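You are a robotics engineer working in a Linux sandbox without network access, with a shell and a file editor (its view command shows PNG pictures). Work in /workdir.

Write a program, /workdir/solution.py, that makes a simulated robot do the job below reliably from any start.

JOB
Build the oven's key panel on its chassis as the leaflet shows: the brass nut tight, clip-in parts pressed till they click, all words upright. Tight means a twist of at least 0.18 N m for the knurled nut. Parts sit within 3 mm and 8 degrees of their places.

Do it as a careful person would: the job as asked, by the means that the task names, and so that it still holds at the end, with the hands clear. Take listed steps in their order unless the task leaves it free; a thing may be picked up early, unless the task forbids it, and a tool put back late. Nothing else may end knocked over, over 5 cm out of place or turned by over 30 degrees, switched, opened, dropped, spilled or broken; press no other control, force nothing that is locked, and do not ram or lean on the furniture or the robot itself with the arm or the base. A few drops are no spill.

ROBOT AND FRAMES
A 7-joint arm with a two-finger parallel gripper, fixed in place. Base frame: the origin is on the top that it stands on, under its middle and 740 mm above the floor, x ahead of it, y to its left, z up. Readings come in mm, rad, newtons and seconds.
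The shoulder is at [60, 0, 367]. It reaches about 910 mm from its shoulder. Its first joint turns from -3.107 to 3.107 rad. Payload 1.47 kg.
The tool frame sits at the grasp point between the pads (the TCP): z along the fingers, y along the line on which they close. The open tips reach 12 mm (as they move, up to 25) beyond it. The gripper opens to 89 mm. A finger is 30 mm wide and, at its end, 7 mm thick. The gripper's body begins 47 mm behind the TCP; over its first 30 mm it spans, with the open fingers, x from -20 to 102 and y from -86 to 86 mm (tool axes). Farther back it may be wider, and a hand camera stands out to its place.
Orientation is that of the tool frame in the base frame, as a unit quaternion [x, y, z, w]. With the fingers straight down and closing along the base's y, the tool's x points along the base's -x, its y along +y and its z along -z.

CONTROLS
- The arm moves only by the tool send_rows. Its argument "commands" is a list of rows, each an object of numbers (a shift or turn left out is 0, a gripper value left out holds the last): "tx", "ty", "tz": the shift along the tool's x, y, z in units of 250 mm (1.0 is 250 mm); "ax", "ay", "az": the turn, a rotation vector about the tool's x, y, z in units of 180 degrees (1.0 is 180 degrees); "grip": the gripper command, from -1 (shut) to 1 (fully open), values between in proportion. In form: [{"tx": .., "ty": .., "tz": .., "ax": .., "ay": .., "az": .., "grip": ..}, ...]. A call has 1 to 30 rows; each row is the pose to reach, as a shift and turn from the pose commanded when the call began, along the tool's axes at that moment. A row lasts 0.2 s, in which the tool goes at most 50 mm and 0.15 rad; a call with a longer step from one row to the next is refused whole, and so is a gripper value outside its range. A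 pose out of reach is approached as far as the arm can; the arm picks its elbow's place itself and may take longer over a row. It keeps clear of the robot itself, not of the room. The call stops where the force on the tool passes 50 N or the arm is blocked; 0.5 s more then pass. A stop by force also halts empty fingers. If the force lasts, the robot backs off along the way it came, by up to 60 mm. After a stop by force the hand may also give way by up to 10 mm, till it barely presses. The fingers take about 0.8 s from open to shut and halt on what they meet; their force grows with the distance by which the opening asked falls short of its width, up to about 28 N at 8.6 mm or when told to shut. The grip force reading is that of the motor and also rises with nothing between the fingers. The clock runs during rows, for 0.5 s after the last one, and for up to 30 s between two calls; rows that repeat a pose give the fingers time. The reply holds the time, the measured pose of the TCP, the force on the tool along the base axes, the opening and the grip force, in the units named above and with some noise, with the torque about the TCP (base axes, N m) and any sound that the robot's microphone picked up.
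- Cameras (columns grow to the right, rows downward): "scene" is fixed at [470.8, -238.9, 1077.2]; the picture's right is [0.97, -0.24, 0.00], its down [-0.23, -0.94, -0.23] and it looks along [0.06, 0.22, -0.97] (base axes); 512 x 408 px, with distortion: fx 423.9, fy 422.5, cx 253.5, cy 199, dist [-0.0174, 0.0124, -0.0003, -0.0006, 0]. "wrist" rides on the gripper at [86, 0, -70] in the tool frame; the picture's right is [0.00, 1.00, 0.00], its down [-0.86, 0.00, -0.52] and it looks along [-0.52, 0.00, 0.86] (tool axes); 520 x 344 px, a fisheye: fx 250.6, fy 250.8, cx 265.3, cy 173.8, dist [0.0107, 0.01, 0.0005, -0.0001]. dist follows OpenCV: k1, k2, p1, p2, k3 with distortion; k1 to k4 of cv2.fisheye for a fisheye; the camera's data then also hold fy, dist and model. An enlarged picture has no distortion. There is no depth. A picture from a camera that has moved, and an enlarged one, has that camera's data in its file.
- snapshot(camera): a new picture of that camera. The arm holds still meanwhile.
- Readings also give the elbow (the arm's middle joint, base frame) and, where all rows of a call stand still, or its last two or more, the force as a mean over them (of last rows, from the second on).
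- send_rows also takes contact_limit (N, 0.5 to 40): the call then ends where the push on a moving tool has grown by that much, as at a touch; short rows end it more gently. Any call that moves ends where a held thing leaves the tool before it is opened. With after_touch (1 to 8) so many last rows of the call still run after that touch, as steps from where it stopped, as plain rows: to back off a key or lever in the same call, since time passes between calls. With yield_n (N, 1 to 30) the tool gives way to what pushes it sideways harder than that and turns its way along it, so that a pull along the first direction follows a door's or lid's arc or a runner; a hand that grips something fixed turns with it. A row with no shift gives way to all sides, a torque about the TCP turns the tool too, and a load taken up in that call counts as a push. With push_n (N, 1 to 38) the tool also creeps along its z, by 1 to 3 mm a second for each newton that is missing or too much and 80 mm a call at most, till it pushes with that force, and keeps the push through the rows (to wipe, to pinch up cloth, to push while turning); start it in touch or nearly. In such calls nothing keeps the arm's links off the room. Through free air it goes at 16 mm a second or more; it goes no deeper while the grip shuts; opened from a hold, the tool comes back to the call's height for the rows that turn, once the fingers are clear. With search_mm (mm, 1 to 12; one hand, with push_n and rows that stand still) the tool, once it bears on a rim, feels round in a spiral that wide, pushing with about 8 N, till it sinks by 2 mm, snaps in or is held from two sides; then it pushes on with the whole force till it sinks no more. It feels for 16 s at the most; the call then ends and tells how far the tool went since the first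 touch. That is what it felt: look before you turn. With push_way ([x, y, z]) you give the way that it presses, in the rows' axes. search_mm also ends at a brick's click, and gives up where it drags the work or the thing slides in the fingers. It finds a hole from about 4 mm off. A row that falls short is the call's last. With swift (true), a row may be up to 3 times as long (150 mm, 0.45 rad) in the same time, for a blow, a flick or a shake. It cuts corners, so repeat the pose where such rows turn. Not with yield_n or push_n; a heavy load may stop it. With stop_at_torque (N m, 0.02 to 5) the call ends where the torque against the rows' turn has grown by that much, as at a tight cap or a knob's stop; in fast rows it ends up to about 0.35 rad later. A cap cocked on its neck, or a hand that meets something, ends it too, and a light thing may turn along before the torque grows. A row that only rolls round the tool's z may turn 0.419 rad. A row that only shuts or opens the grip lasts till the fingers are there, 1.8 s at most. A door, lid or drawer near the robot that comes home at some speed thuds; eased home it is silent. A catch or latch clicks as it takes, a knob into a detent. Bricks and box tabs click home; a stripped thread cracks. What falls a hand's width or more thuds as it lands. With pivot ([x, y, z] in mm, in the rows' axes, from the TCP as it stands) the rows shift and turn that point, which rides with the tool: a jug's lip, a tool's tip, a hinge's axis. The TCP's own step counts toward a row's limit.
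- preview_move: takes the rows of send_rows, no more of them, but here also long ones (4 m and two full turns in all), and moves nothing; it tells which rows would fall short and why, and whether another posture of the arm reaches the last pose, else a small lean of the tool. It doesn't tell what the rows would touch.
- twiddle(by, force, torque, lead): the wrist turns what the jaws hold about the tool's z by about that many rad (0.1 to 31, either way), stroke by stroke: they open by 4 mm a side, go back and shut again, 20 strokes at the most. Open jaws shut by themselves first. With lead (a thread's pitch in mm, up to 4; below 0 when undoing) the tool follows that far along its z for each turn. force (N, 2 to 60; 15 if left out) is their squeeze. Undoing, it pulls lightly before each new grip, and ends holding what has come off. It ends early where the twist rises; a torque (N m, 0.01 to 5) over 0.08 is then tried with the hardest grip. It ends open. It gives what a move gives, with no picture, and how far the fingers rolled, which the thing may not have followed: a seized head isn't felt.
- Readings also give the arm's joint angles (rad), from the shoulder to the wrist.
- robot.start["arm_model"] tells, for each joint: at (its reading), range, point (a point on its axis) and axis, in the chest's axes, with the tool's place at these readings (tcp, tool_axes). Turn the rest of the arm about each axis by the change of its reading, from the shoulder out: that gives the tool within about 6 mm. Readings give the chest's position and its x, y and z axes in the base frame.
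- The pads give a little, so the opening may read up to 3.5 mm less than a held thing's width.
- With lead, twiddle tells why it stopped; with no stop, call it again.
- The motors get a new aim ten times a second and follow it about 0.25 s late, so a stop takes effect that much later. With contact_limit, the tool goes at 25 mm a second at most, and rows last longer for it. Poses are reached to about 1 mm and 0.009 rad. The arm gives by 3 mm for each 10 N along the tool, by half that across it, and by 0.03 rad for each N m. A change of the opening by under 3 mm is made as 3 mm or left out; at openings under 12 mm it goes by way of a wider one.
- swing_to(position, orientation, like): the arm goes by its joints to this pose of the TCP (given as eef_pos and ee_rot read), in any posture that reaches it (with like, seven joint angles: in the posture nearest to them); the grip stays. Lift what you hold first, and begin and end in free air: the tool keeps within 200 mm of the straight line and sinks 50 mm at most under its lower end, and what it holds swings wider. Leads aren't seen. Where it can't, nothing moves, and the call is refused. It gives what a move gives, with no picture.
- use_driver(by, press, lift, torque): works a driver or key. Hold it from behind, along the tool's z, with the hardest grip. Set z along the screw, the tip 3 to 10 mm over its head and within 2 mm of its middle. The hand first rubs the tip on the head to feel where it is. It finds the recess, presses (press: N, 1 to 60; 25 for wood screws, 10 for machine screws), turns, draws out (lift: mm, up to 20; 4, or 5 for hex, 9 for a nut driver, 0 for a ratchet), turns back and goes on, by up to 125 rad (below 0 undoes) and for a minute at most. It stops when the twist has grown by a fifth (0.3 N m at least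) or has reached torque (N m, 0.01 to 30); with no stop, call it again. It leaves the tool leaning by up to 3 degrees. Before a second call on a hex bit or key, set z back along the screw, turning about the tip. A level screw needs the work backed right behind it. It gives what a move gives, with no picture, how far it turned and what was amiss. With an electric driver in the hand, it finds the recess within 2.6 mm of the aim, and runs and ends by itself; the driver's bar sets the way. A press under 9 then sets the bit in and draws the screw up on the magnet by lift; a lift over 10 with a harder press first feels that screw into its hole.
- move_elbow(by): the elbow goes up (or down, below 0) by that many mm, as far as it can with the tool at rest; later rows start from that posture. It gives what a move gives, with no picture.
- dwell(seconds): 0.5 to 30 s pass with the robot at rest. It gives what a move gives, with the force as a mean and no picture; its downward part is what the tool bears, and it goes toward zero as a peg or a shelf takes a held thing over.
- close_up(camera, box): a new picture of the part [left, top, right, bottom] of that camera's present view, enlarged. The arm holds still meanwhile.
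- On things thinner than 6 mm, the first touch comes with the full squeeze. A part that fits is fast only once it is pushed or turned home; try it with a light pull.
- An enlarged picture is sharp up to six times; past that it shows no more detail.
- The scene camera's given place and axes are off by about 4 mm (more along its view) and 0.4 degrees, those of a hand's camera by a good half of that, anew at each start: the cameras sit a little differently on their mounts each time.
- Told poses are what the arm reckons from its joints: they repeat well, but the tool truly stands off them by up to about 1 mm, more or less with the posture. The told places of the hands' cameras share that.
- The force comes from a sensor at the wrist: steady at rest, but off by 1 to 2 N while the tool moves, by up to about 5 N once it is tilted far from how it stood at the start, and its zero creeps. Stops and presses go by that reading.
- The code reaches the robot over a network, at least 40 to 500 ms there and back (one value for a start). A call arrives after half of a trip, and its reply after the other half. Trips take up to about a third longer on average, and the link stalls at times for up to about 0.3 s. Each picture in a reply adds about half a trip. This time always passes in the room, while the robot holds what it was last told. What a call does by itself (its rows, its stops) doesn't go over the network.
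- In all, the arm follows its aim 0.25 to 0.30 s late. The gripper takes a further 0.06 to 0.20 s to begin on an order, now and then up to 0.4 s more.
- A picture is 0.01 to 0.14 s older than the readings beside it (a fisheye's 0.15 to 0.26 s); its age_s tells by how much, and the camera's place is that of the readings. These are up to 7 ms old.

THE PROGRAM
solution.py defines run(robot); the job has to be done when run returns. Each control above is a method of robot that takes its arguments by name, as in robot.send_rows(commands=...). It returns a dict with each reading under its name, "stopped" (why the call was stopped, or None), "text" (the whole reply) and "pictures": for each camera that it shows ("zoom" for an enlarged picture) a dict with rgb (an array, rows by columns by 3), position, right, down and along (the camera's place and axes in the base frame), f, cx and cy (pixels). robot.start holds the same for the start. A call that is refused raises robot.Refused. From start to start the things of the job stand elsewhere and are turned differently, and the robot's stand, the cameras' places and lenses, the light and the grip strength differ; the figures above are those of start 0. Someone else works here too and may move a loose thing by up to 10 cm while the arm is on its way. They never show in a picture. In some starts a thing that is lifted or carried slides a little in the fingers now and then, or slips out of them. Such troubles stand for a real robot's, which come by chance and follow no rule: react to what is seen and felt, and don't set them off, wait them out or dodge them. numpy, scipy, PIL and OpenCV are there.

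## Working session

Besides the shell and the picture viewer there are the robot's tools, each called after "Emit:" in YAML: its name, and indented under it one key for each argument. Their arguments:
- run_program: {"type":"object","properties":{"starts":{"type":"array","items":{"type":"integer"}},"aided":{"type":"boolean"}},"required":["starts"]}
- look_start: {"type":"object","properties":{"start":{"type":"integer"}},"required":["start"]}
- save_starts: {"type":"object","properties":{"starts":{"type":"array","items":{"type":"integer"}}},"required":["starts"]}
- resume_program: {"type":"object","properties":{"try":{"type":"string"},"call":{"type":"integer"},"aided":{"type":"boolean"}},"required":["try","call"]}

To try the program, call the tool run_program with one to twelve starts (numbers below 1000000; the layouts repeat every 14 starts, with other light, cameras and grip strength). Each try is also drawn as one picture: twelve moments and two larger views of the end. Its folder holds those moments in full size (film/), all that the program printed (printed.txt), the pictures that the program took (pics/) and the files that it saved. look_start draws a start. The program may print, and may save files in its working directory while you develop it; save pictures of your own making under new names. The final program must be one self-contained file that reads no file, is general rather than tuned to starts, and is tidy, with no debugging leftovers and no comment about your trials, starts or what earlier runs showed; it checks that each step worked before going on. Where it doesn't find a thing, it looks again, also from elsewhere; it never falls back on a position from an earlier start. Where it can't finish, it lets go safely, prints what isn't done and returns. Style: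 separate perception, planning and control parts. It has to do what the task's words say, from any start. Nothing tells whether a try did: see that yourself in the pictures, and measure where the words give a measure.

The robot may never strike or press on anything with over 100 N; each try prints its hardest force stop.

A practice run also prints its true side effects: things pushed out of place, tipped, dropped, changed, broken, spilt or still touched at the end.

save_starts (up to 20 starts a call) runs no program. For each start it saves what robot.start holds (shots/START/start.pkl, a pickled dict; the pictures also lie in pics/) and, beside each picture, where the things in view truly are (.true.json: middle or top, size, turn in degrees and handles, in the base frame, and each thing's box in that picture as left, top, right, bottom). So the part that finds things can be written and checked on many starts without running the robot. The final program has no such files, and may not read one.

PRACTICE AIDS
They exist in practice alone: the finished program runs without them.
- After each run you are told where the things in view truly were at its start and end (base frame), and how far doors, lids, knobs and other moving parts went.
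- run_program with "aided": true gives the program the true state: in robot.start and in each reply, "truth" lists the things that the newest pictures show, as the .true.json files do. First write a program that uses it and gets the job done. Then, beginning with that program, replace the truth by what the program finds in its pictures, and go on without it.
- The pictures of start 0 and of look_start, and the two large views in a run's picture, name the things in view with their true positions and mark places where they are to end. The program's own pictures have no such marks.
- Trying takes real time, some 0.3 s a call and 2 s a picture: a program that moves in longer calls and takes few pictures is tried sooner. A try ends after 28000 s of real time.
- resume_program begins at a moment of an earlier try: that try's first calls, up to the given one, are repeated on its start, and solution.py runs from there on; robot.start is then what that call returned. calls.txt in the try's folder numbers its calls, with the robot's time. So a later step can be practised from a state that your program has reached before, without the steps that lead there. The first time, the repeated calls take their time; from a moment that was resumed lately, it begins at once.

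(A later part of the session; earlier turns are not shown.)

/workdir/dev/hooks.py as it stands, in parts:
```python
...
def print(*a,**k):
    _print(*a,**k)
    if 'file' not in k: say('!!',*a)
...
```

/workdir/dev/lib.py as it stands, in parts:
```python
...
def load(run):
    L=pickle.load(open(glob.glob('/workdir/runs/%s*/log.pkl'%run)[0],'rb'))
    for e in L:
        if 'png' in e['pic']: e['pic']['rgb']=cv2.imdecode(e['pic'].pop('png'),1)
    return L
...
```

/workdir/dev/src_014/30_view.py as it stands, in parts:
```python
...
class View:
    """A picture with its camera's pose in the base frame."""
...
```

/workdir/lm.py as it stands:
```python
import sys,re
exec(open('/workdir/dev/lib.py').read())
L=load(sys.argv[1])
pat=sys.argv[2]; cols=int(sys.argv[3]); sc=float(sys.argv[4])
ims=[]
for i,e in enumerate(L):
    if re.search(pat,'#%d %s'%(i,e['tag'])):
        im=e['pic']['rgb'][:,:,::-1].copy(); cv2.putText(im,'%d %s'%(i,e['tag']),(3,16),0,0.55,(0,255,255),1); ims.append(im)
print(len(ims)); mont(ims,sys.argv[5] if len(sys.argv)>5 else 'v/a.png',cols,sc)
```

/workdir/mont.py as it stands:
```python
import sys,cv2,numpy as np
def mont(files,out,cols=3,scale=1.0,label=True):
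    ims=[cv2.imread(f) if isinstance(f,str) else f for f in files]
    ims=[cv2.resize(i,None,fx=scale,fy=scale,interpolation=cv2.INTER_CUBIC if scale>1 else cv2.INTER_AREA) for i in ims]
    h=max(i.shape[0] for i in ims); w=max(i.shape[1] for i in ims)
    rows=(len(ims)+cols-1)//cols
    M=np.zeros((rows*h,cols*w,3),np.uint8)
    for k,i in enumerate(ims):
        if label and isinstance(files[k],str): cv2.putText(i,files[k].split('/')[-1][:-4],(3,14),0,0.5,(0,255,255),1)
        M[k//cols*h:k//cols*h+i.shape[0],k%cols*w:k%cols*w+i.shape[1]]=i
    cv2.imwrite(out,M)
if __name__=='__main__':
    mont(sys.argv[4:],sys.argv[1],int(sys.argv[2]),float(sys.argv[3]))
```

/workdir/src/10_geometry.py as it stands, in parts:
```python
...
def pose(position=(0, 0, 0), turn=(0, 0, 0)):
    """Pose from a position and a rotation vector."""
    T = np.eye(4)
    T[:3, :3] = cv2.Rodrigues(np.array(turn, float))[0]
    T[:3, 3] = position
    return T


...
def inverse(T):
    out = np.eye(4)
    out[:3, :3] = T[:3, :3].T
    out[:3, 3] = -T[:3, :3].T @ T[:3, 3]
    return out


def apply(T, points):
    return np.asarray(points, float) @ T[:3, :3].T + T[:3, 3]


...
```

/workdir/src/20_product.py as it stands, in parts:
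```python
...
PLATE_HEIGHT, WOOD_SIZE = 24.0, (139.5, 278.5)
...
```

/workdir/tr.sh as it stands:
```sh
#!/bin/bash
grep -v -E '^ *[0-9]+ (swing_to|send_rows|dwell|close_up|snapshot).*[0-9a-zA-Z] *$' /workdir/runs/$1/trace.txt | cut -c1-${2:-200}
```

View /workdir/runs/018_start42/film.png

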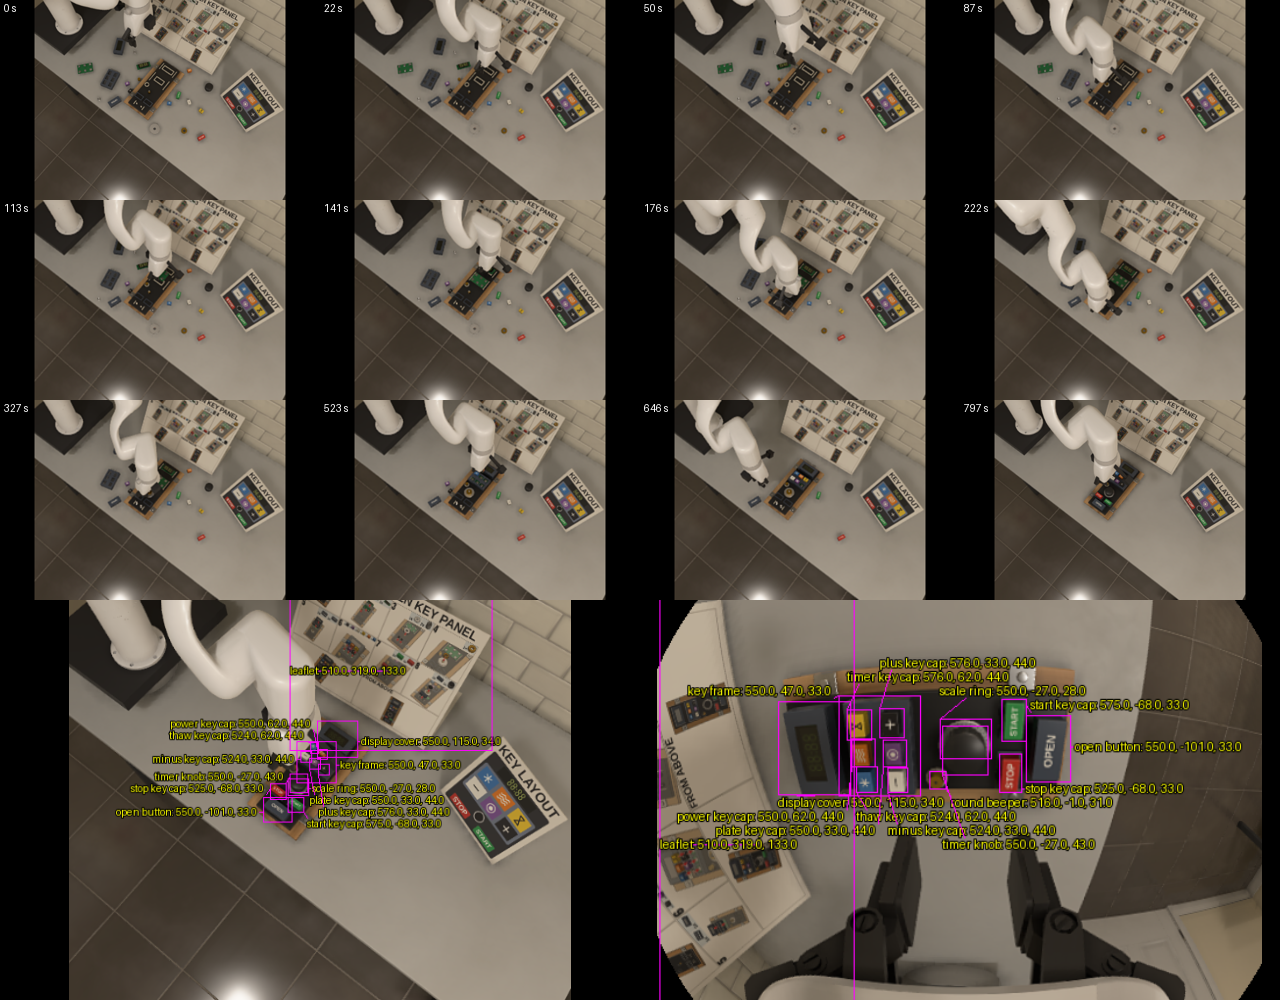

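```bash
cd /workdir && for s in 46 53; do echo "== $s"; ./tr.sh 018_start$s 150 | grep -E 'survey|look_for |sight|!!' | tail -22 | head -12; grep survey: runs/018_start$s/trace.txt | head -1; done; for s in 42 43 44 45 47 48 49 50 51 54; do grep survey: runs/018_start$s/trace.txt | head -1; done; echo; grep -h 'sight ' runs/018*/trace.txt | grep -E 'False|IS ' | cut -c1-120
```

```text
== 46
  sight yellow cap  q 0.75 True [-1.73 -0.34] 1.3 at [846.74   2.04   0.01]
  sight yellow cap  q 0.61 True [0.43 1.67] 2.5 at [631.23  24.77   0.  ]
  sight white cap  q 0.65 True [-1.58 -0.7 ] 2.0 at [740.36 162.24  -0.01]
  sight purple cap  q 0.69 True [-1.56  0.31] 0.5 at [ 799.88 -139.23   -0.  ]
  sight purple cap  q 0.85 True [-0.15 -0.16] 0.8 at [ 720.79 -111.97    0.  ]
  sight black cap  q 0.31 False [-1.78  1.03] 2.5 at [ 669.37 -151.69   -0.  ]
look_for black cap [ 670.75 -152.93   -0.  ]
  sight black cap  q 0.89 True [ 0.73 -1.9 ] -2.7 at [ 671.48 -154.82   -0.  ]
  sight START key  q 0.86 True [-0.99  1.04] 0.4 at [644.83 117.89   0.  ]
  sight STOP key  q 0.55 True [-0.94 -0.01] 5.7 at [ 630.42 -151.36   -0.01]
survey: missing ['OPEN key']
!! OPEN key: it was not found
survey: missing ['OPEN key']
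== 53
survey: missing ['switch board']
  sight beeper  q 0.49 True [-1.01 -1.35] 0.0 at [ 670.93 -329.28   -0.03]
survey: missing ['switch board']
!! switch board: it was not found
survey: missing ['switch board']
!! switch board: it was not found
survey: missing ['switch board']
!! switch board: it was not found
survey: missing ['switch board']
!! switch board: it was not found
survey: missing ['switch board']
!! switch board: it was not found
survey: missing ['switch board']
survey: missing []
survey: missing []
survey: missing []
survey: missing []
survey: missing []
survey: missing []
survey: missing []
survey: missing []
survey: missing []
survey: missing []

  sight display board  q 0.58 False [-3.53 -1.62] -0.2 at [482.16 228.22   0.1 ]
  sight black cap  q 0.31 False [-1.78  1.03] 2.5 at [ 669.37 -151.69   -0.  ]
  sight STOP key  q 0.49 False [-0.09  0.06] -179.4 at [750.41 -25.52  -0.  ]
  sight STOP key  q 0.58 False [1.05 0.12] -0.2 at [751.46 -25.4   -0.  ]
```

```bash
cd /workdir && python3 - <<'EOF'
exec(open('/workdir/dev/lib.py').read())
ims=[]
for run,idx in (('018_start46',(7,9)),('018_start53',(7,9,10))):
    L=load(run)
    for i in idx: ims.append(L[i]['pic']['rgb'][:,:,::-1].copy()); print(L[i]['tag'])
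ims.append(cv2.resize(L[0]['pic']['rgb'][:,:,::-1].copy(),(520,344)))
mont(ims,'v/a.png',3,1.0)
EOF
```

```text
survey/scan 
survey/scan 
survey/scan 
survey/scan 
survey/scan 
```

View /workdir/v/a.png

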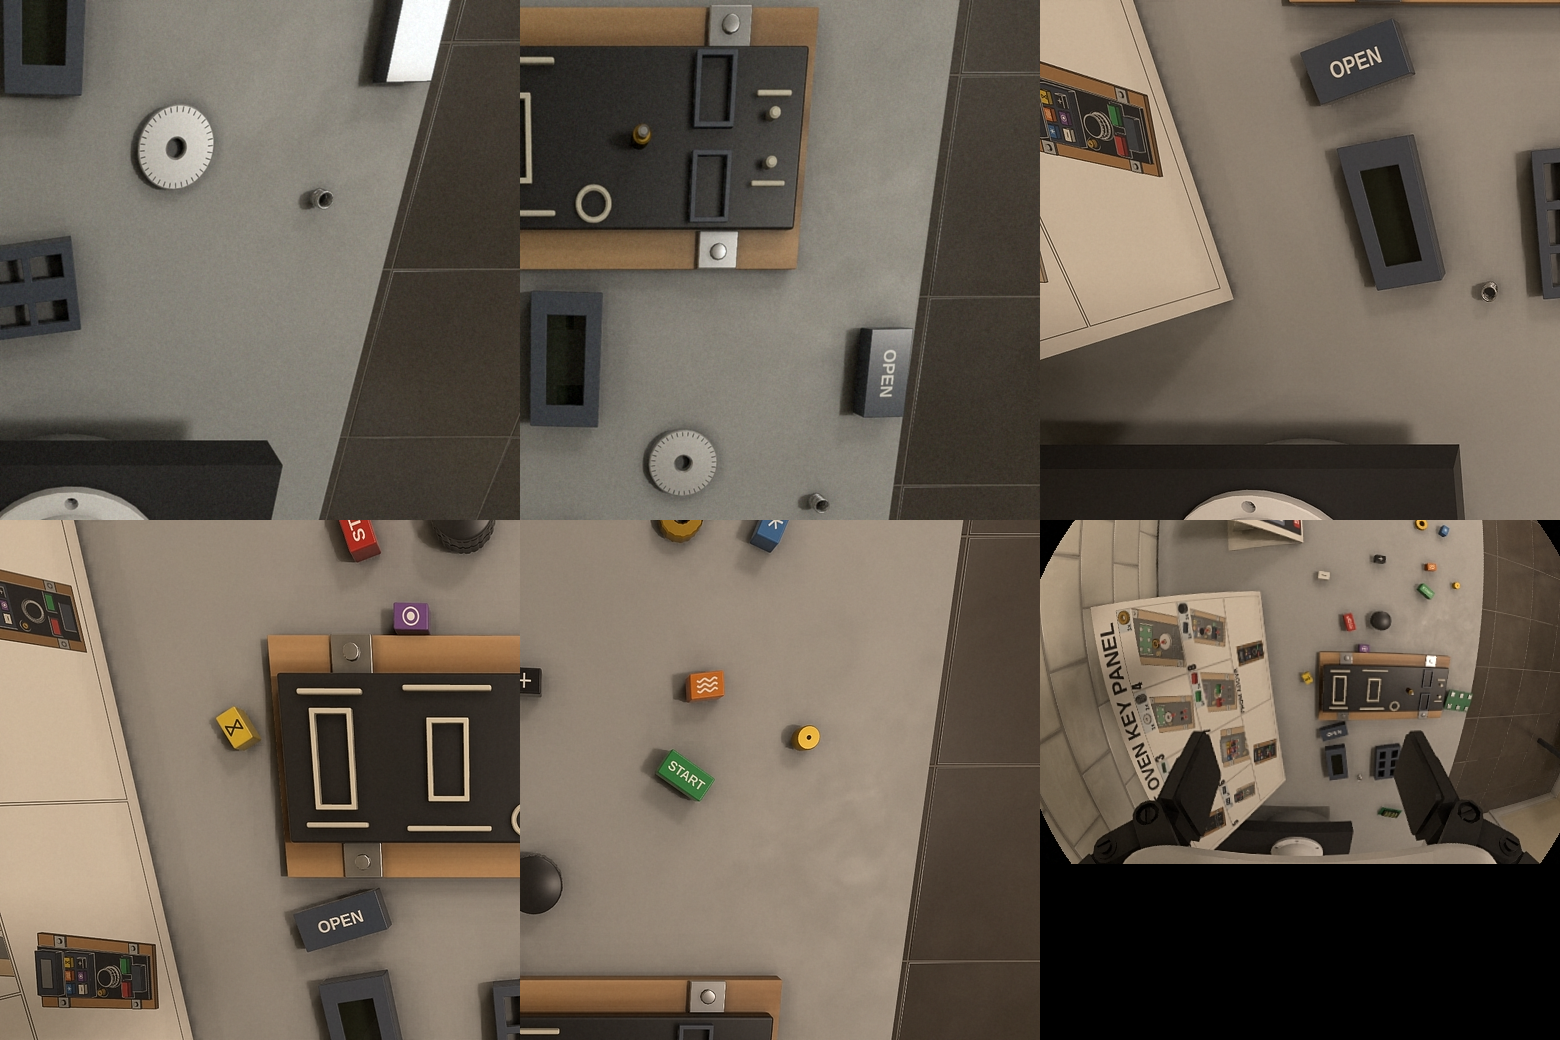

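```bash
cd /workdir && echo 44; sed -n '/== state 7/,$p' runs/018_start44/trace.txt | cut -c1-200; echo 51; sed -n '/== state 4/,/== state 5/p' runs/018_start51/trace.txt | cut -c1-200 | head -24; echo 50;  sed -n '/== state 15/,/== state 16/p' runs/018_start50/trace.txt | cut -c1-200 | head -20
```

```text
44
== state 7 key frame call 249
250 swing_to  travel/swing t=494.3 p=[207.6, -14.5, 98.9] F=[0.5, 0.0, 0.0] T=[0.01, 0.09, -0.03] o=38.3 g=0 
251 send_rows take t=495.8 p=[199.4, -19.6, 52.3] F=[0.5, 0.0, -0.2] T=[-0.01, 0.09, -0.03] o=67.7 g=0 
252 close_up #50 take/sight key frame
  sight key frame  q 0.84 True [-0.47  0.04] 0.1 at [192.55 -23.05  -0.05]
grasp key frame direct False cost 11.7 open 68 [-0.66  0.3   0.92  2.76  2.5  -0.49 -2.78]
253 send_rows take/close_on t=498.1 p=[193.8, -22.3, 25.7] F=[0.4, -0.4, 0.1] T=[0.05, 0.07, -0.04] o=67.7 g=0 
254 send_rows take/close_on t=499.9 p=[193.8, -22.4, 25.9] F=[0.4, 0.0, 0.1] T=[0.0, 0.08, -0.04] o=58.1 g=28 
255 send_rows take/close_on t=501.3 p=[205.6, -15.3, 104.6] F=[0.6, -0.1, -0.4] T=[0.01, 0.1, -0.04] o=58.1 g=28 
256 REFUSED travel/swing swing_to was refused: it found no way there; nothing moved
257 REFUSED travel/swing swing_to was refused: it found no way there; nothing moved
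258 swing_to  travel/swing t=503.1 p=[316.9, 8.5, 83.5] F=[0.0, 0.1, -0.3] T=[-0.01, 0.0, -0.03] o=58.1 g=28 
259 REFUSED travel/swing swing_to was refused: it found no way there; nothing moved
260 REFUSED travel/swing swing_to was refused: it found no way there; nothing moved
261 swing_to  travel/swing t=504.7 p=[363.8, 72.8, 85.4] F=[0.1, -0.2, -0.4] T=[0.03, 0.02, -0.01] o=58.1 g=27 
262 REFUSED travel/swing swing_to was refused: it found no way there; nothing moved
263 swing_to  travel/swing t=506.6 p=[344.3, 173.0, 93.7] F=[0.5, 0.0, -0.6] T=[0.02, 0.08, 0.0] o=58.1 g=28 
264 swing_to  travel/swing t=508.4 p=[274.7, 195.5, 99.7] F=[0.5, 0.1, -0.4] T=[-0.01, 0.1, -0.03] o=58.1 g=28 
265 send_rows set_down t=509.4 p=[258.3, 194.9, 54.0] F=[0.3, -0.2, -0.5] T=[0.02, 0.07, -0.04] o=58.1 g=28 
266 send_rows set_down/feel t=512.5 p=[259.2, 195.7, 32.5] F=[0.3, -0.6, 1.0] T=[0.01, 0.03, -0.05] o=58.1 g=27 STOP 
  >> touch [-243.91   98.02  -17.48] [ 0.  -0.4  1.5] []
267 send_rows set_down t=513.5 p=[273.7, 194.8, 99.7] F=[0.5, 0.3, -0.5] T=[-0.03, 0.09, -0.02] o=58.1 g=28 
268 swing_to  travel/swing t=516.7 p=[721.5, 78.2, 99.2] F=[0.2, -0.1, -0.5] T=[0.02, 0.05, -0.03] o=58.1 g=28 
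269 send_rows set_down t=517.7 p=[707.8, 87.3, 54.1] F=[0.5, -0.2, -0.3] T=[0.02, 0.09, -0.02] o=58.1 g=27 
270 send_rows set_down/feel t=520.8 p=[708.1, 87.1, 32.8] F=[0.7, -0.2, 0.1] T=[0.02, 0.08, -0.02] o=58.1 g=28 STOP 
  >> touch [205.16  -9.83 -17.18] [0.2 0.  0.4] []
271 send_rows set_down t=521.9 p=[720.9, 78.7, 99.6] F=[0.4, -0.2, -0.6] T=[0.04, 0.09, -0.03] o=58.1 g=28 
272 swing_to  travel/swing t=524.5 p=[744.3, -33.1, 99.2] F=[0.1, -0.1, -0.2] T=[0.0, 0.03, -0.03] o=58.1 g=28 
273 send_rows set_down t=525.5 p=[736.7, -46.8, 54.5] F=[0.2, 0.2, -0.2] T=[-0.03, 0.05, -0.02] o=58.1 g=28 
274 send_rows set_down/feel t=528.6 p=[737.0, -46.1, 32.8] F=[0.5, 0.1, 0.3] T=[0.0, 0.03, -0.04] o=58.1 g=28 STOP 
  >> touch [ 234.55 -144.96  -17.18] [ 0.3 -0.1  0.5] []
275 send_rows set_down t=529.9 p=[743.8, -33.1, 98.7] F=[0.4, 0.3, 0.0] T=[-0.03, 0.06, -0.04] o=58.1 g=28 
!! key frame: no free spot was found to set it down
276 send_rows recover t=531.1 p=[744.2, -33.0, 130.0] F=[0.2, 0.1, -0.5] T=[-0.02, 0.05, -0.04] o=58.1 g=28 
277 swing_to  travel/swing t=534.1 p=[274.7, 195.1, 99.8] F=[0.4, 0.1, -0.5] T=[-0.01, 0.09, -0.03] o=58.1 g=28 
278 send_rows recover/set_down t=535.9 p=[258.6, 196.2, 54.9] F=[0.3, 0.1, -0.4] T=[-0.01, 0.06, -0.03] o=58.1 g=28 
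279 send_rows set_down/feel t=538.7 p=[259.7, 196.2, 35.8] F=[0.0, -0.4, 0.7] T=[-0.01, -0.01, -0.05] o=58.1 g=28 STOP 
  >> touch [-243.36   98.52  -14.18] [-0.3 -0.5  1.1] []
280 send_rows recover/set_down t=539.7 p=[273.5, 194.9, 99.4] F=[0.5, 0.1, -0.7] T=[-0.02, 0.12, -0.03] o=58.1 g=28 
281 swing_to  travel/swing t=542.7 p=[722.1, 79.2, 98.8] F=[0.3, 0.0, -0.5] T=[0.0, 0.07, -0.02] o=58.1 g=28 
282 send_rows recover/set_down t=543.7 p=[708.4, 87.5, 55.6] F=[0.4, -0.1, -0.1] T=[0.02, 0.07, -0.02] o=58.1 g=27 
283 send_rows set_down/feel t=546.5 p=[708.1, 87.7, 36.4] F=[0.1, -0.1, 0.4] T=[0.0, 0.06, -0.03] o=58.1 g=28 STOP 
  >> touch [205.16  -9.23 -13.58] [-0.3  0.   0.5] []
284 send_rows recover/set_down t=547.5 p=[720.7, 78.6, 98.6] F=[0.2, -0.5, -0.9] T=[0.08, 0.07, -0.03] o=58.1 g=27 
285 swing_to  travel/swing t=550.2 p=[744.8, -32.5, 99.2] F=[0.2, 0.3, -0.1] T=[-0.04, 0.04, -0.03] o=58.1 g=28 
286 send_rows recover/set_down t=551.4 p=[736.4, -46.0, 54.0] F=[0.1, 0.3, -0.1] T=[-0.05, 0.02, -0.02] o=58.1 g=28 
287 send_rows set_down/feel t=554.4 p=[737.7, -45.5, 36.0] F=[0.4, 0.2, 1.1] T=[0.04, 0.03, -0.04] o=58.1 g=28 STOP 
  >> touch [ 235.37 -144.35  -13.99] [ 0.3 -0.1  1.2] []
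288 send_rows recover/set_down t=556.2 p=[744.0, -33.7, 98.4] F=[0.0, 0.2, -0.3] T=[-0.04, 0.01, -0.03] o=58.1 g=29 
!! Stopped: no free spot was found to set it down
289 send_rows  t=557.7 p=[743.7, -33.7, 199.3] F=[0.3, 0.3, -0.7] T=[-0.06, 0.06, -0.04] o=58.1 g=28 
!! Not done: key frame, display cover, blue cap, orange cap, yellow cap, white cap, purple cap, black cap, START key, STOP key, OPEN key, timer knob
51
== state 4 left spring call 124
125 send_rows take t=177.5 p=[550.4, 72.6, 124.5] F=[-0.2, 0.4, 0.4] T=[-0.04, -0.03, 0.0] o=21.1 g=0 
126 swing_to  travel/swing t=181.2 p=[295.9, 71.2, 107.0] F=[0.1, 0.1, 0.7] T=[-0.01, 0.03, 0.0] o=21.1 g=0 
127 send_rows take t=182.7 p=[295.7, 71.0, 59.3] F=[0.1, 0.3, 0.8] T=[-0.04, 0.01, 0.0] o=21.1 g=0 
128 close_up #31 take/sight left spring
  sight left spring  q 0.26 True [-0.41 -8.41] -0.0 at [296.02  62.66   0.  ]
129 send_rows take t=184.2 p=[296.3, 70.9, 107.3] F=[0.2, 0.2, 0.4] T=[-0.03, 0.02, -0.01] o=21.1 g=0 
130 send_rows take/look_for t=185.9 p=[296.2, 71.1, 106.9] F=[0.1, 0.3, 0.4] T=[-0.04, 0.0, 0.0] o=89.0 g=0 
131 swing_to  travel/swing t=189.6 p=[270.6, 70.3, 349.5] F=[0.2, 0.0, 0.3] T=[0.01, 0.02, -0.01] o=89.0 g=0 
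132 dwell     go/rest t=190.7 p=[270.7, 70.5, 349.4] F=[0.1, 0.1, 0.3] T=[-0.01, 0.01, 0.0] o=89.0 g=0 
133 close_up #32 look_for/scan left spring
look_for left spring [213.54 212.74  -0.01]
134 send_rows take t=193.5 p=[270.7, 70.5, 349.3] F=[-0.1, 0.0, 0.3] T=[0.01, -0.01, 0.0] o=21.1 g=0 
135 swing_to  travel/swing t=195.6 p=[213.2, 212.6, 106.8] F=[-0.1, 0.1, 0.3] T=[0.01, -0.01, 0.0] o=21.1 g=0 
136 send_rows take t=197.1 p=[213.6, 212.6, 58.8] F=[0.1, 0.3, 0.5] T=[-0.03, 0.0, -0.01] o=21.1 g=0 
137 close_up #33 take/sight left spring
  sight left spring  q 0.03 True [-8.55  0.13] -0.0 at [204.99 212.87  -0.01]
138 send_rows take t=199.4 p=[214.3, 213.1, 106.9] F=[0.1, 0.0, 0.4] T=[0.01, 0.0, 0.01] o=21.1 g=0 
139 send_rows take/look_for t=201.9 p=[213.3, 212.8, 106.9] F=[0.1, 0.1, 0.2] T=[-0.01, 0.01, 0.0] o=89.0 g=0 
140 swing_to  travel/swing t=204.4 p=[244.1, 212.4, 349.4] F=[0.1, 0.2, 0.1] T=[-0.02, 0.01, 0.01] o=89.0 g=0 
141 dwell     go/rest t=205.6 p=[244.1, 212.6, 349.1] F=[0.2, 0.1, 0.3] T=[-0.01, 0.03, 0.0] o=89.0 g=0 
142 close_up #34 look_for/scan left spring
look_for left spring [213.32 212.38  -0.01]
143 send_rows take t=208.6 p=[244.1, 212.6, 349.1] F=[0.3, 0.3, 0.4] T=[-0.03, 0.04, 0.0] o=20.8 g=0 
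50
== state 15 START key call 465
466 swing_to  travel/swing t=766.5 p=[461.7, -81.7, 109.0] F=[0.5, -0.3, 0.2] T=[0.05, 0.1, 0.02] o=17.9 g=0 
467 send_rows take t=767.9 p=[462.0, -81.9, 61.8] F=[0.3, -0.6, 0.4] T=[0.09, 0.06, 0.02] o=17.9 g=0 
468 close_up #94 take/sight START key
  sight START key  q 0.72 True [0.23 1.07] -0.3 at [462.38 -80.55  -0.01]
469 send_rows take t=769.3 p=[461.5, -81.7, 109.0] F=[0.2, -0.5, 0.4] T=[0.07, 0.05, 0.02] o=17.9 g=0 
470 swing_to  travel/swing t=772.0 p=[462.2, -80.9, 101.6] F=[0.6, -0.2, 0.4] T=[0.03, 0.11, 0.02] o=17.9 g=0 
471 send_rows take t=773.4 p=[462.1, -80.4, 52.9] F=[0.4, 0.1, 0.3] T=[-0.01, 0.08, 0.02] o=42.2 g=0 
472 close_up #95 take/sight START key
  sight START key  q 0.68 True [-1.23 -1.03] 0.4 at [461.15 -81.58  -0.01]
473 send_rows take t=774.9 p=[461.5, -80.6, 100.8] F=[0.7, -0.4, 0.0] T=[0.06, 0.11, 0.02] o=42.2 g=0 
474 send_rows take t=776.7 p=[461.8, -80.5, 101.8] F=[0.5, -0.5, 0.3] T=[0.07, 0.09, 0.01] o=19.4 g=0 
475 swing_to  travel/swing t=779.2 p=[461.3, -81.9, 108.8] F=[0.6, -0.2, 0.2] T=[0.02, 0.09, 0.02] o=19.4 g=0 
476 send_rows take t=780.6 p=[461.3, -81.7, 61.6] F=[0.3, -0.4, 0.5] T=[0.04, 0.05, 0.02] o=19.4 g=0 
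477 close_up #96 take/sight START key
  sight START key  q 0.74 True [1.23 1.24] -0.0 at [462.38 -80.34  -0.01]
478 send_rows take t=782.1 p=[461.0, -81.6, 109.5] F=[0.6, -0.3, 0.3] T=[0.03, 0.1, 0.0] o=19.4 g=0 
479 swing_to  travel/swing t=784.8 p=[462.5, -80.4, 101.7] F=[0.5, -0.2, 0.5] T=[0.03, 0.09, 0.02] o=18.6 g=0 
480 send_rows take t=786.2 p=[462.1, -80.4, 53.1] F=[0.6, -0.4, 0.5] T=[0.05, 0.1, 0.02] o=42.2 g=0 
481 close_up #97 take/sight START key
```

```bash
cd /workdir && grep -E 'sight .*spring' runs/018_start51/trace.txt | cut -c1-100 | awk 'NR%4==1'; python3 - <<'EOF'
exec(open('/workdir/dev/lib.py').read())
ims=[]
for run,idx in (('018_start51',(31,33)),('018_start50',(118,119)),('018_start44',(24,))):
    L=load(run)
    for i in idx: ims.append(L[i]['pic']['rgb'][:,:,::-1].copy()); print(L[i]['tag'])
L=load('018_start46'); 
for i,e in enumerate(L):
    if 'sight black' in e['tag']: ims.append(e['pic']['rgb'][:,:,::-1].copy()); break
L=load('018_start50'); 
for i,e in enumerate(L):
    if 'display cover' in e['tag'] and ('close_on' in e['tag'] or 'line_up' in e['tag']): ims.append(e['pic']['rgb'][:,:,::-1].copy()); print(i,e['tag'])
mont(ims[:12],'v/a.png',4,0.75)
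EOF
grep -n 'sight display board' runs/018_start44/trace.txt
```

```text
128 close_up #31 take/sight left spring
146 close_up #35 take/sight left spring
164 close_up #39 take/sight left spring
182 close_up #43 take/sight left spring
201 close_up #47 take/sight left spring
219 close_up #51 take/sight left spring
237 close_up #55 take/sight left spring
255 close_up #59 take/sight left spring
274 close_up #63 take/sight left spring
292 close_up #67 take/sight left spring
310 close_up #71 take/sight left spring
328 close_up #75 take/sight left spring
347 close_up #79 take/sight left spring
365 close_up #83 take/sight left spring
383 close_up #87 take/sight left spring
401 close_up #91 take/sight left spring
420 close_up #95 take/sight left spring
470 close_up #109 take/sight right spring
take/sight left spring
take/sight left spring
take/sight STOP key
take/sight STOP key
take/close_on switch board
55 take/close_on display cover
56 line_up display cover
58 take/close_on display cover
59 line_up display cover
61 take/close_on display cover
62 line_up display cover
64 take/close_on display cover
65 line_up display cover
139:109 close_up #27 take/sight display board
140:  sight display board  q 0.58 False [-3.53 -1.62] -0.2 at [482.16 228.22   0.1 ]
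154:121 close_up #28 take/sight display board
155:  sight display board  q 0.75 True [0.24 0.62] -0.3 at [272.59 196.15   0.  ]
```

View /workdir/v/a.png

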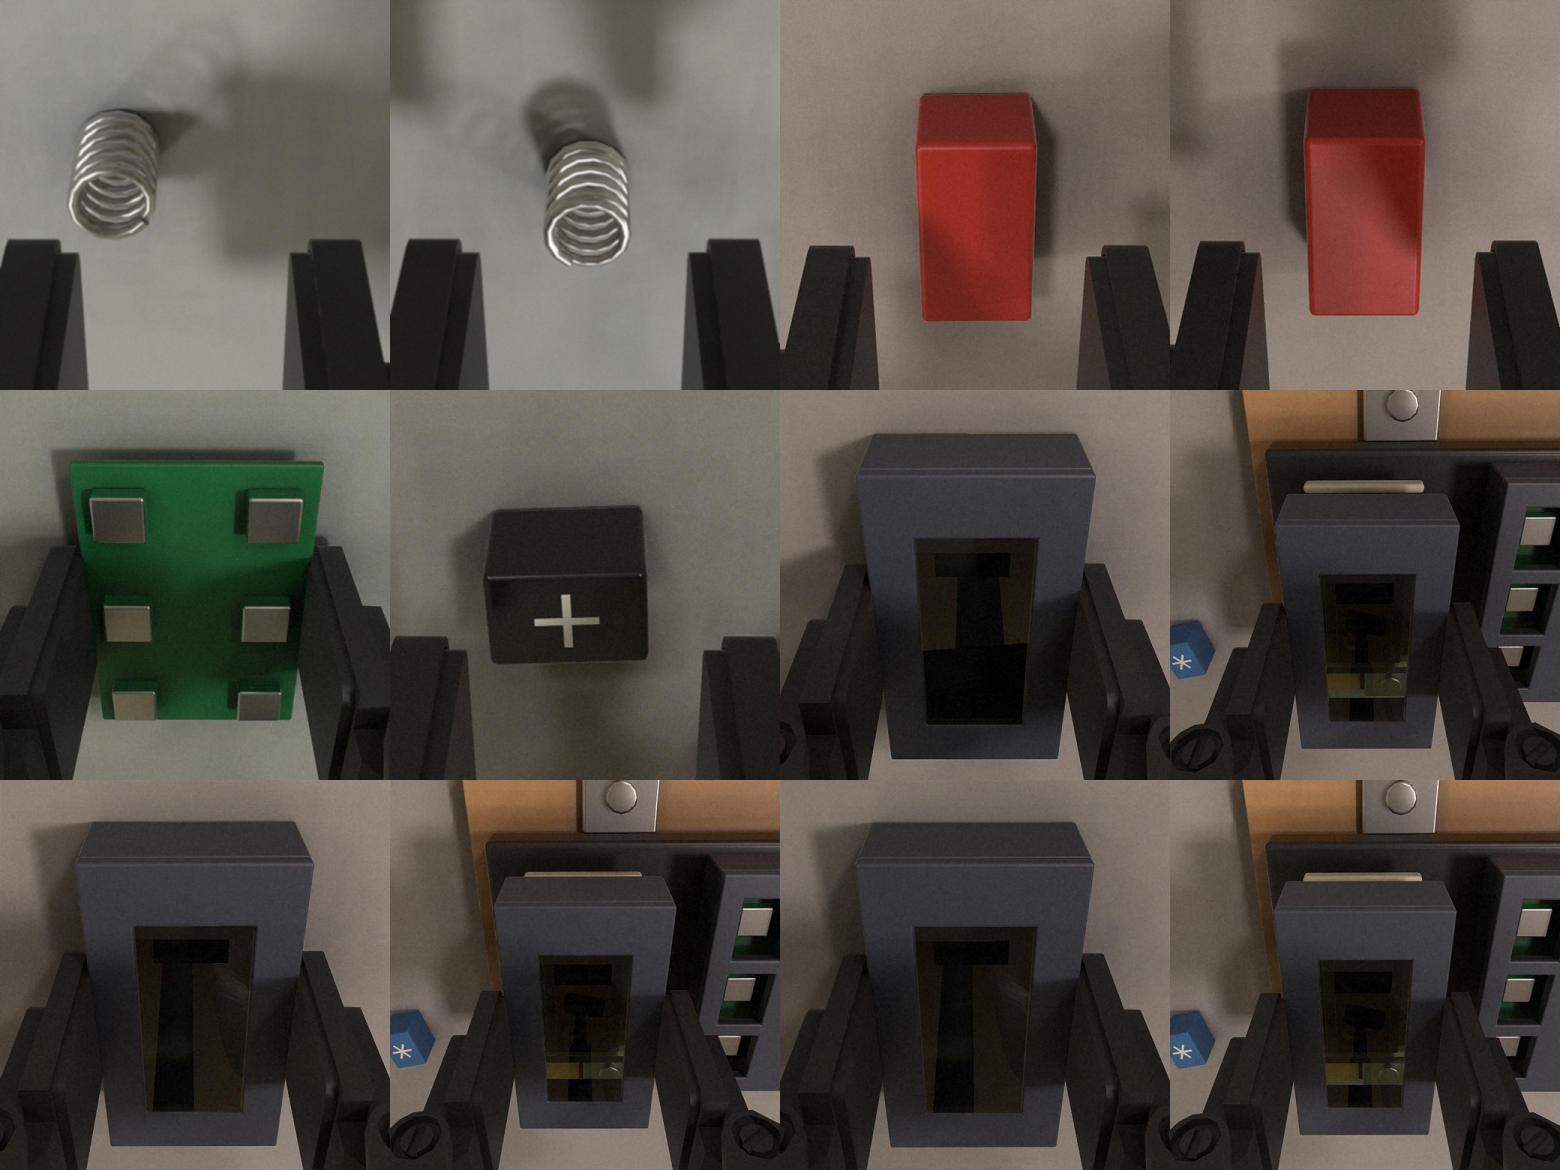

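```bash
cd /workdir && cat > dev/t18.py <<'EOF'
exec(open('/workdir/dev/lib.py').read())
TN={'scale ring':'scale ring','left spring':'coil spring','right spring':'coil spring','display board':'display board','display cover':'display cover','switch board':'switch board','key frame':'key frame','blue cap':'thaw key cap','orange cap':'power key cap','yellow cap':'timer key cap','white cap':'minus key cap','purple cap':'plate key cap','black cap':'plus key cap','beeper':'round beeper','knurled nut':'knurled nut','timer knob':'timer knob','STOP key':'stop key cap','START key':'start key cap','OPEN key':'open button'}
def tr(e,name):
    c=[t for t in e['truth'] or [] if t['name']==TN[name]]
    return min(c,key=lambda t:np.linalg.norm(np.array(t['centre'])-e['tool'][:3,3])) if c else None
if __name__=='__main__':
  for run in sorted(glob.glob('/workdir/runs/%s_*'%sys.argv[1])):
    L=load(run.split('/')[-1]); T=open(run+'/trace.txt').read().split('\n'); last=None
    for i,e in enumerate(L):
        tag,_,name=e['tag'].partition(' ')
        if tag.endswith('close_on'): last=e
        if tag.endswith('line_up') and last:
            a,b=tr(last,name),tr(e,name)
            if not(a and b): continue
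            pa,pb=apply(inverse(last['tool']),a['centre']),apply(inverse(e['tool']),b['centre'])
            k=[j for j,l in enumerate(T) if l.strip().startswith('%d close_up'%e['n'])][0]; flag='SLID' in T[k+1]
            if flag or np.abs(pb-pa).max()>1.6 or b['tilt']>2: print(run[-7:],i,name,'FLAG' if flag else '    ',pb-pa,a['tilt'],b['tilt'])
EOF
python3 dev/t18.py 018; python3 - <<'EOF'
exec(open('/workdir/dev/lib.py').read())
L=load('018_start50')
for i in (118,-1): print([t for t in L[i]['truth'] if 'stop' in t['name']])
L=load('018_start44')
print([t for t in L[-1]['truth'] if 'frame' in t['name']])
L=load('018_start51')
for i in (31,33): print([t['centre'] for t in L[i]['truth'] if 'spring' in t['name']], L[i]['loose']['left spring'][:3,3])
EOF
```

```text
start42 60 orange cap      [ 1.36 -2.6   0.1 ] 0 0
start43 26 display board      [ 1.08  1.93 -0.01] 0 0
start43 48 key frame FLAG [ 0.52 -0.35  3.68] 0 3
start44 22 switch board FLAG [0.38 0.06 2.1 ] 0 0
start44 35 scale ring      [-0.06  1.6  -0.01] 0 0
start44 43 right spring      [-0.12  1.7   0.29] 0 0
start45 56 key frame      [ 0.09  1.7  -0.  ] 0 0
start45 72 yellow cap      [-0.35  1.89 -0.1 ] 0 0
start45 80 purple cap      [ 0.29  1.95 -0.18] 0 1
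start46 28 display board      [-1.75 -0.74 -0.  ] 0 0
start50 25 display board FLAG [1.09 0.55 0.4 ] 0 0
start50 37 left spring      [ 1.95  0.87 -0.3 ] 1 1
start50 56 display cover FLAG [-0.69  0.24  3.9 ] 0 0
start50 59 display cover FLAG [ 0.01 -0.77  5.8 ] 0 0
start50 62 display cover FLAG [-0.68  0.29  4.7 ] 0 0
start50 73 orange cap      [1.92 0.17 0.5 ] 0 0
start51 111 right spring FLAG [ 0.02  0.4  -0.2 ] 0 0
[]
[]
[{'name': 'key frame', 'centre': [192.0, -24.0, 9.0], 'size': [88.0, 58.0, 18.0], 'yaw': 30.0, 'tilt': 0, 'foot_top_z': [0.0, 18.0]}]
[[214.0, 212.0, 7.0], [294.0, 61.0, 7.0]] [296.43  71.07   0.  ]
[[214.0, 212.0, 7.0], [294.0, 61.0, 7.0]] [213.54 212.74  -0.01]
```

```bash
cd /workdir && for s in 42 45 48 50 51 54; do echo $s $(grep -c 'direct False' runs/018_start$s/trace.txt) $(grep 'direct False' runs/018_start$s/trace.txt | awk '{print $2}' | tr '\n' ' '); done; python3 - <<'EOF'
exec(open('/workdir/dev/lib.py').read())
L=load('008_start13'); print([(i,e['tag']) for i,e in enumerate(L)])
start=pickle.load(open(glob.glob('/workdir/shots/*/start.pkl')[0],'rb')); print(start['arm_model']['range'])
EOF
grep -h -A3 preview runs/00*/printed.txt runs/00*/trace.txt 2>/dev/null | head -20
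```

```text
42 4 knurled yellow black STOP
45 8 beeper switch display display right knurled STOP OPEN
48 5 right display orange purple STOP
50 4 scale right white black
51 4 knurled blue white purple
54 5 beeper display scale key purple
[(0, 'open'), (1, 'open|hand'), (2, 'open|under'), (3, 'open|under'), (4, 'switch board|hand'), (5, 'switch board|under'), (6, 'switch board|under'), (7, 'display board|hand'), (8, 'display board|under'), (9, 'display board|under'), (10, 'key frame|hand'), (11, 'key frame|under'), (12, 'key frame|under'), (13, 'display cover|hand'), (14, 'display cover|under'), (15, 'display cover|under'), (16, 'timer knob|hand'), (17, 'timer knob|under'), (18, 'timer knob|under'), (19, 'thaw key cap|hand'), (20, 'thaw key cap|under'), (21, 'thaw key cap|under'), (22, 'round beeper|hand'), (23, 'round beeper|under'), (24, 'round beeper|under')]
[[-3.05433, 3.05433], [-2.02458, 2.05949], [-3.05433, 3.05433], [-0.05236, 3.15905], [-3.05433, 3.05433], [-1.65806, 3.10669], [-3.05433, 3.05433]]
```

```bash
cd /workdir && python3 lm.py 008_start13 '#(2|3|5|8|11|14|17|18|20|21|23|24) ' 6 0.5
```

```text
12
```

View /workdir/v/a.png

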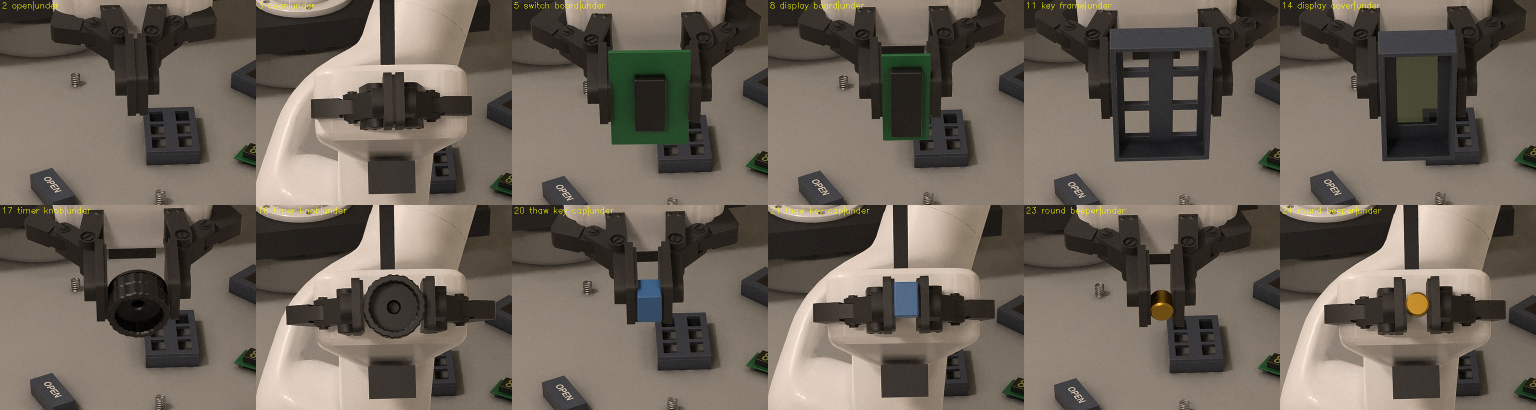

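```bash
cd /workdir
cat > dev/t19.py <<'EOF'
exec(open('/workdir/dev/lib.py').read())
def table_edge(view, chassis):
    ys = np.arange(-420.0, -145.0)
    flat, shown = view.flat(chassis @ pose((0, 0, -PLATE_HEIGHT)), np.arange(-100, 200, 4.0), ys, view.shade)
    step = np.median(np.linalg.norm(ndimage.gaussian_filter1d(flat, 2.0, axis=0, order=1), axis=2) * shown, axis=1)
    return ys[np.argmax(step)],step.max(),np.sort(step)[-20]
ims=[]
for run in sorted(glob.glob('/workdir/runs/018_*')):
    L=load(run.split('/')[-1]); e=L[-1]; v=View(L[0]['pic'],e['corr']); r=table_edge(v,e['chassis']); print(run[-7:],L[0]['tag'],L[1]['tag'],e['chassis'][:2,3],r,e['chassis'][1,3]+r[0])
    ims.append(L[0]['pic']['rgb'][:,:,::-1].copy())
mont(ims,'v/a.png',4,0.7)
EOF
python3 dev/t19.py; cat dev/t7.py
```

```text
start42 find_bench  find_bench  [549.59  12.55] (np.float64(-223.0), np.float32(1.0171682), np.float32(0.1554462)) -210.45246276506552
start43 find_bench  find_bench  [449.69 113.74] (np.float64(-224.0), np.float32(0.9804709), np.float32(0.08683385)) -110.26028105982192
start44 find_bench  find_bench  [501.51  64.04] (np.float64(-223.0), np.float32(0.9292024), np.float32(0.11524094)) -158.9554893561358
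start45 find_bench  find_bench  [449.22 113.7 ] (np.float64(-225.0), np.float32(0.902129), np.float32(0.08475695)) -111.30254027525719
start46 find_bench  find_bench  [500.81  12.96] (np.float64(-224.0), np.float32(0.9974622), np.float32(0.13815235)) -211.04488300190644
start47 find_bench  find_bench  [450.11  13.64] (np.float64(-224.0), np.float32(1.0616094), np.float32(0.13225639)) -210.36367382252428
start48 find_bench  find_bench  [499.6  113.26] (np.float64(-224.0), np.float32(0.972309), np.float32(0.08105613)) -110.7377622625259
start49 find_bench  find_bench  [500.7  64. ] (np.float64(-224.0), np.float32(0.98494476), np.float32(0.11857262)) -159.99974395774086
start50 find_bench  find_bench  [549.58  62.43] (np.float64(-224.0), np.float32(0.8793565), np.float32(0.116723664)) -161.57497001909817
start51 find_bench  find_bench  [550.21 113.44] (np.float64(-224.0), np.float32(0.8475476), np.float32(0.055010907)) -110.55999361416232
start53 find_bench  find_bench  [ 450.02 -186.12] (np.float64(-222.0), np.float32(1.093159), np.float32(0.13628845)) -408.1228845952413
start54 find_bench  find_bench  [499.58 113.55] (np.float64(-223.0), np.float32(1.0018091), np.float32(0.07625479)) -109.44563243951293
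exec(open('/workdir/dev/lib.py').read())
import time
NAMES={'scale ring':'scale ring','coil spring':'spring','display board':'display board','display cover':'display cover','switch board':'switch board','key frame':'key frame','thaw key cap':'blue cap','power key cap':'orange cap','timer key cap':'yellow cap','minus key cap':'white cap','plate key cap':'purple cap','plus key cap':'black cap','round beeper':'beeper','knurled nut':'knurled nut','timer knob':'timer knob','stop key cap':'STOP key','start key cap':'START key'}
parts=leaflet_steps(); SC=pickle.load(open('/workdir/dev/scenes.pkl','rb')); ch=chassis_shape(); ims=[]; Q={}
for d,(C,S) in list(SC.items()):
    if len(sys.argv)>1 and not re.search(sys.argv[1],d): continue
    L=load(d); t=time.time(); table=table_colour(View(L[0]['pic']),C)
    truth=[x for e in L for x in e['truth'] or []]
    covers=[(ch,C),(ROBOT_STAND,np.eye(4))]+[(s[0],T) for s,T in zip(SHEETS,S)]
    sights=[]
    for e in L:
        if e['tag']!='tile': continue
        v=View(e['pic']); c=np.array([[0,0,1],[519,0,1],[0,519,1],[519,519,1.]]); c[:,:2]=(c[:,:2]-v.centre)/v.focal; r=c@v.pose[:3,:3].T; g=v.pose[:3,3]-r*v.pose[2,3]/r[:,2:]
        reg=np.r_[g.min(0)[:2],g.max(0)[:2]]
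        sights+=find_parts(v,parts,table,covers,reg)
        if len(sys.argv)>1:
            xs,ys=np.arange(reg[0],reg[2],1.0),np.arange(reg[1],reg[3],1.0); im=v.flat(flat_pose(0,0,8),xs,ys)[0]; im[things_on_table(v,xs,ys,table,covers),0]+=70; ims.append(im.clip(0,255).astype('u1')[::-1,:,::-1])
    A=assign(sights,parts); msg=[]
    for p in parts:
        if p not in A: msg.append('MISSING '+p.name); continue
        s=A[p]; tr=[x for x in truth if NAMES[x['name']] in p.name]; Q.setdefault(p.name,[]).append(s.quality)
        if not s.legible: msg.append('illegible %s %.2f'%(p.name,s.quality))
        if tr:
            x=min(tr,key=lambda x:np.hypot(*(x['centre'][:2]-s.pose[:2,3]))); err=np.hypot(*(x['centre'][:2]-s.pose[:2,3])); ea=0 if p.body.round else np.degrees(wrap(np.radians(x['yaw'])-yaw_of(s.pose),2*np.pi if p.worded else np.pi))
            if err>8 or abs(ea)>4: msg.append('WRONG %s %.0f %.0f q%.2f'%(p.name,err,ea,s.quality))
    stray=[s for s in sights if not any(overlap(s,o) for o in A.values())]
    print(d[-7:],'%.1fs'%(time.time()-t),table,msg,'stray',[(s.part.name,round(s.quality,2),s.pose[:2,3].round()) for s in sorted(stray,key=lambda s:-s.quality)[:1]])
print({k:(round(min(v),2),round(np.median(v),2)) for k,v in Q.items()}.__repr__().replace('np.float64',''))
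if ims: mont(ims,'/workdir/v/a.png',4,.9)
```

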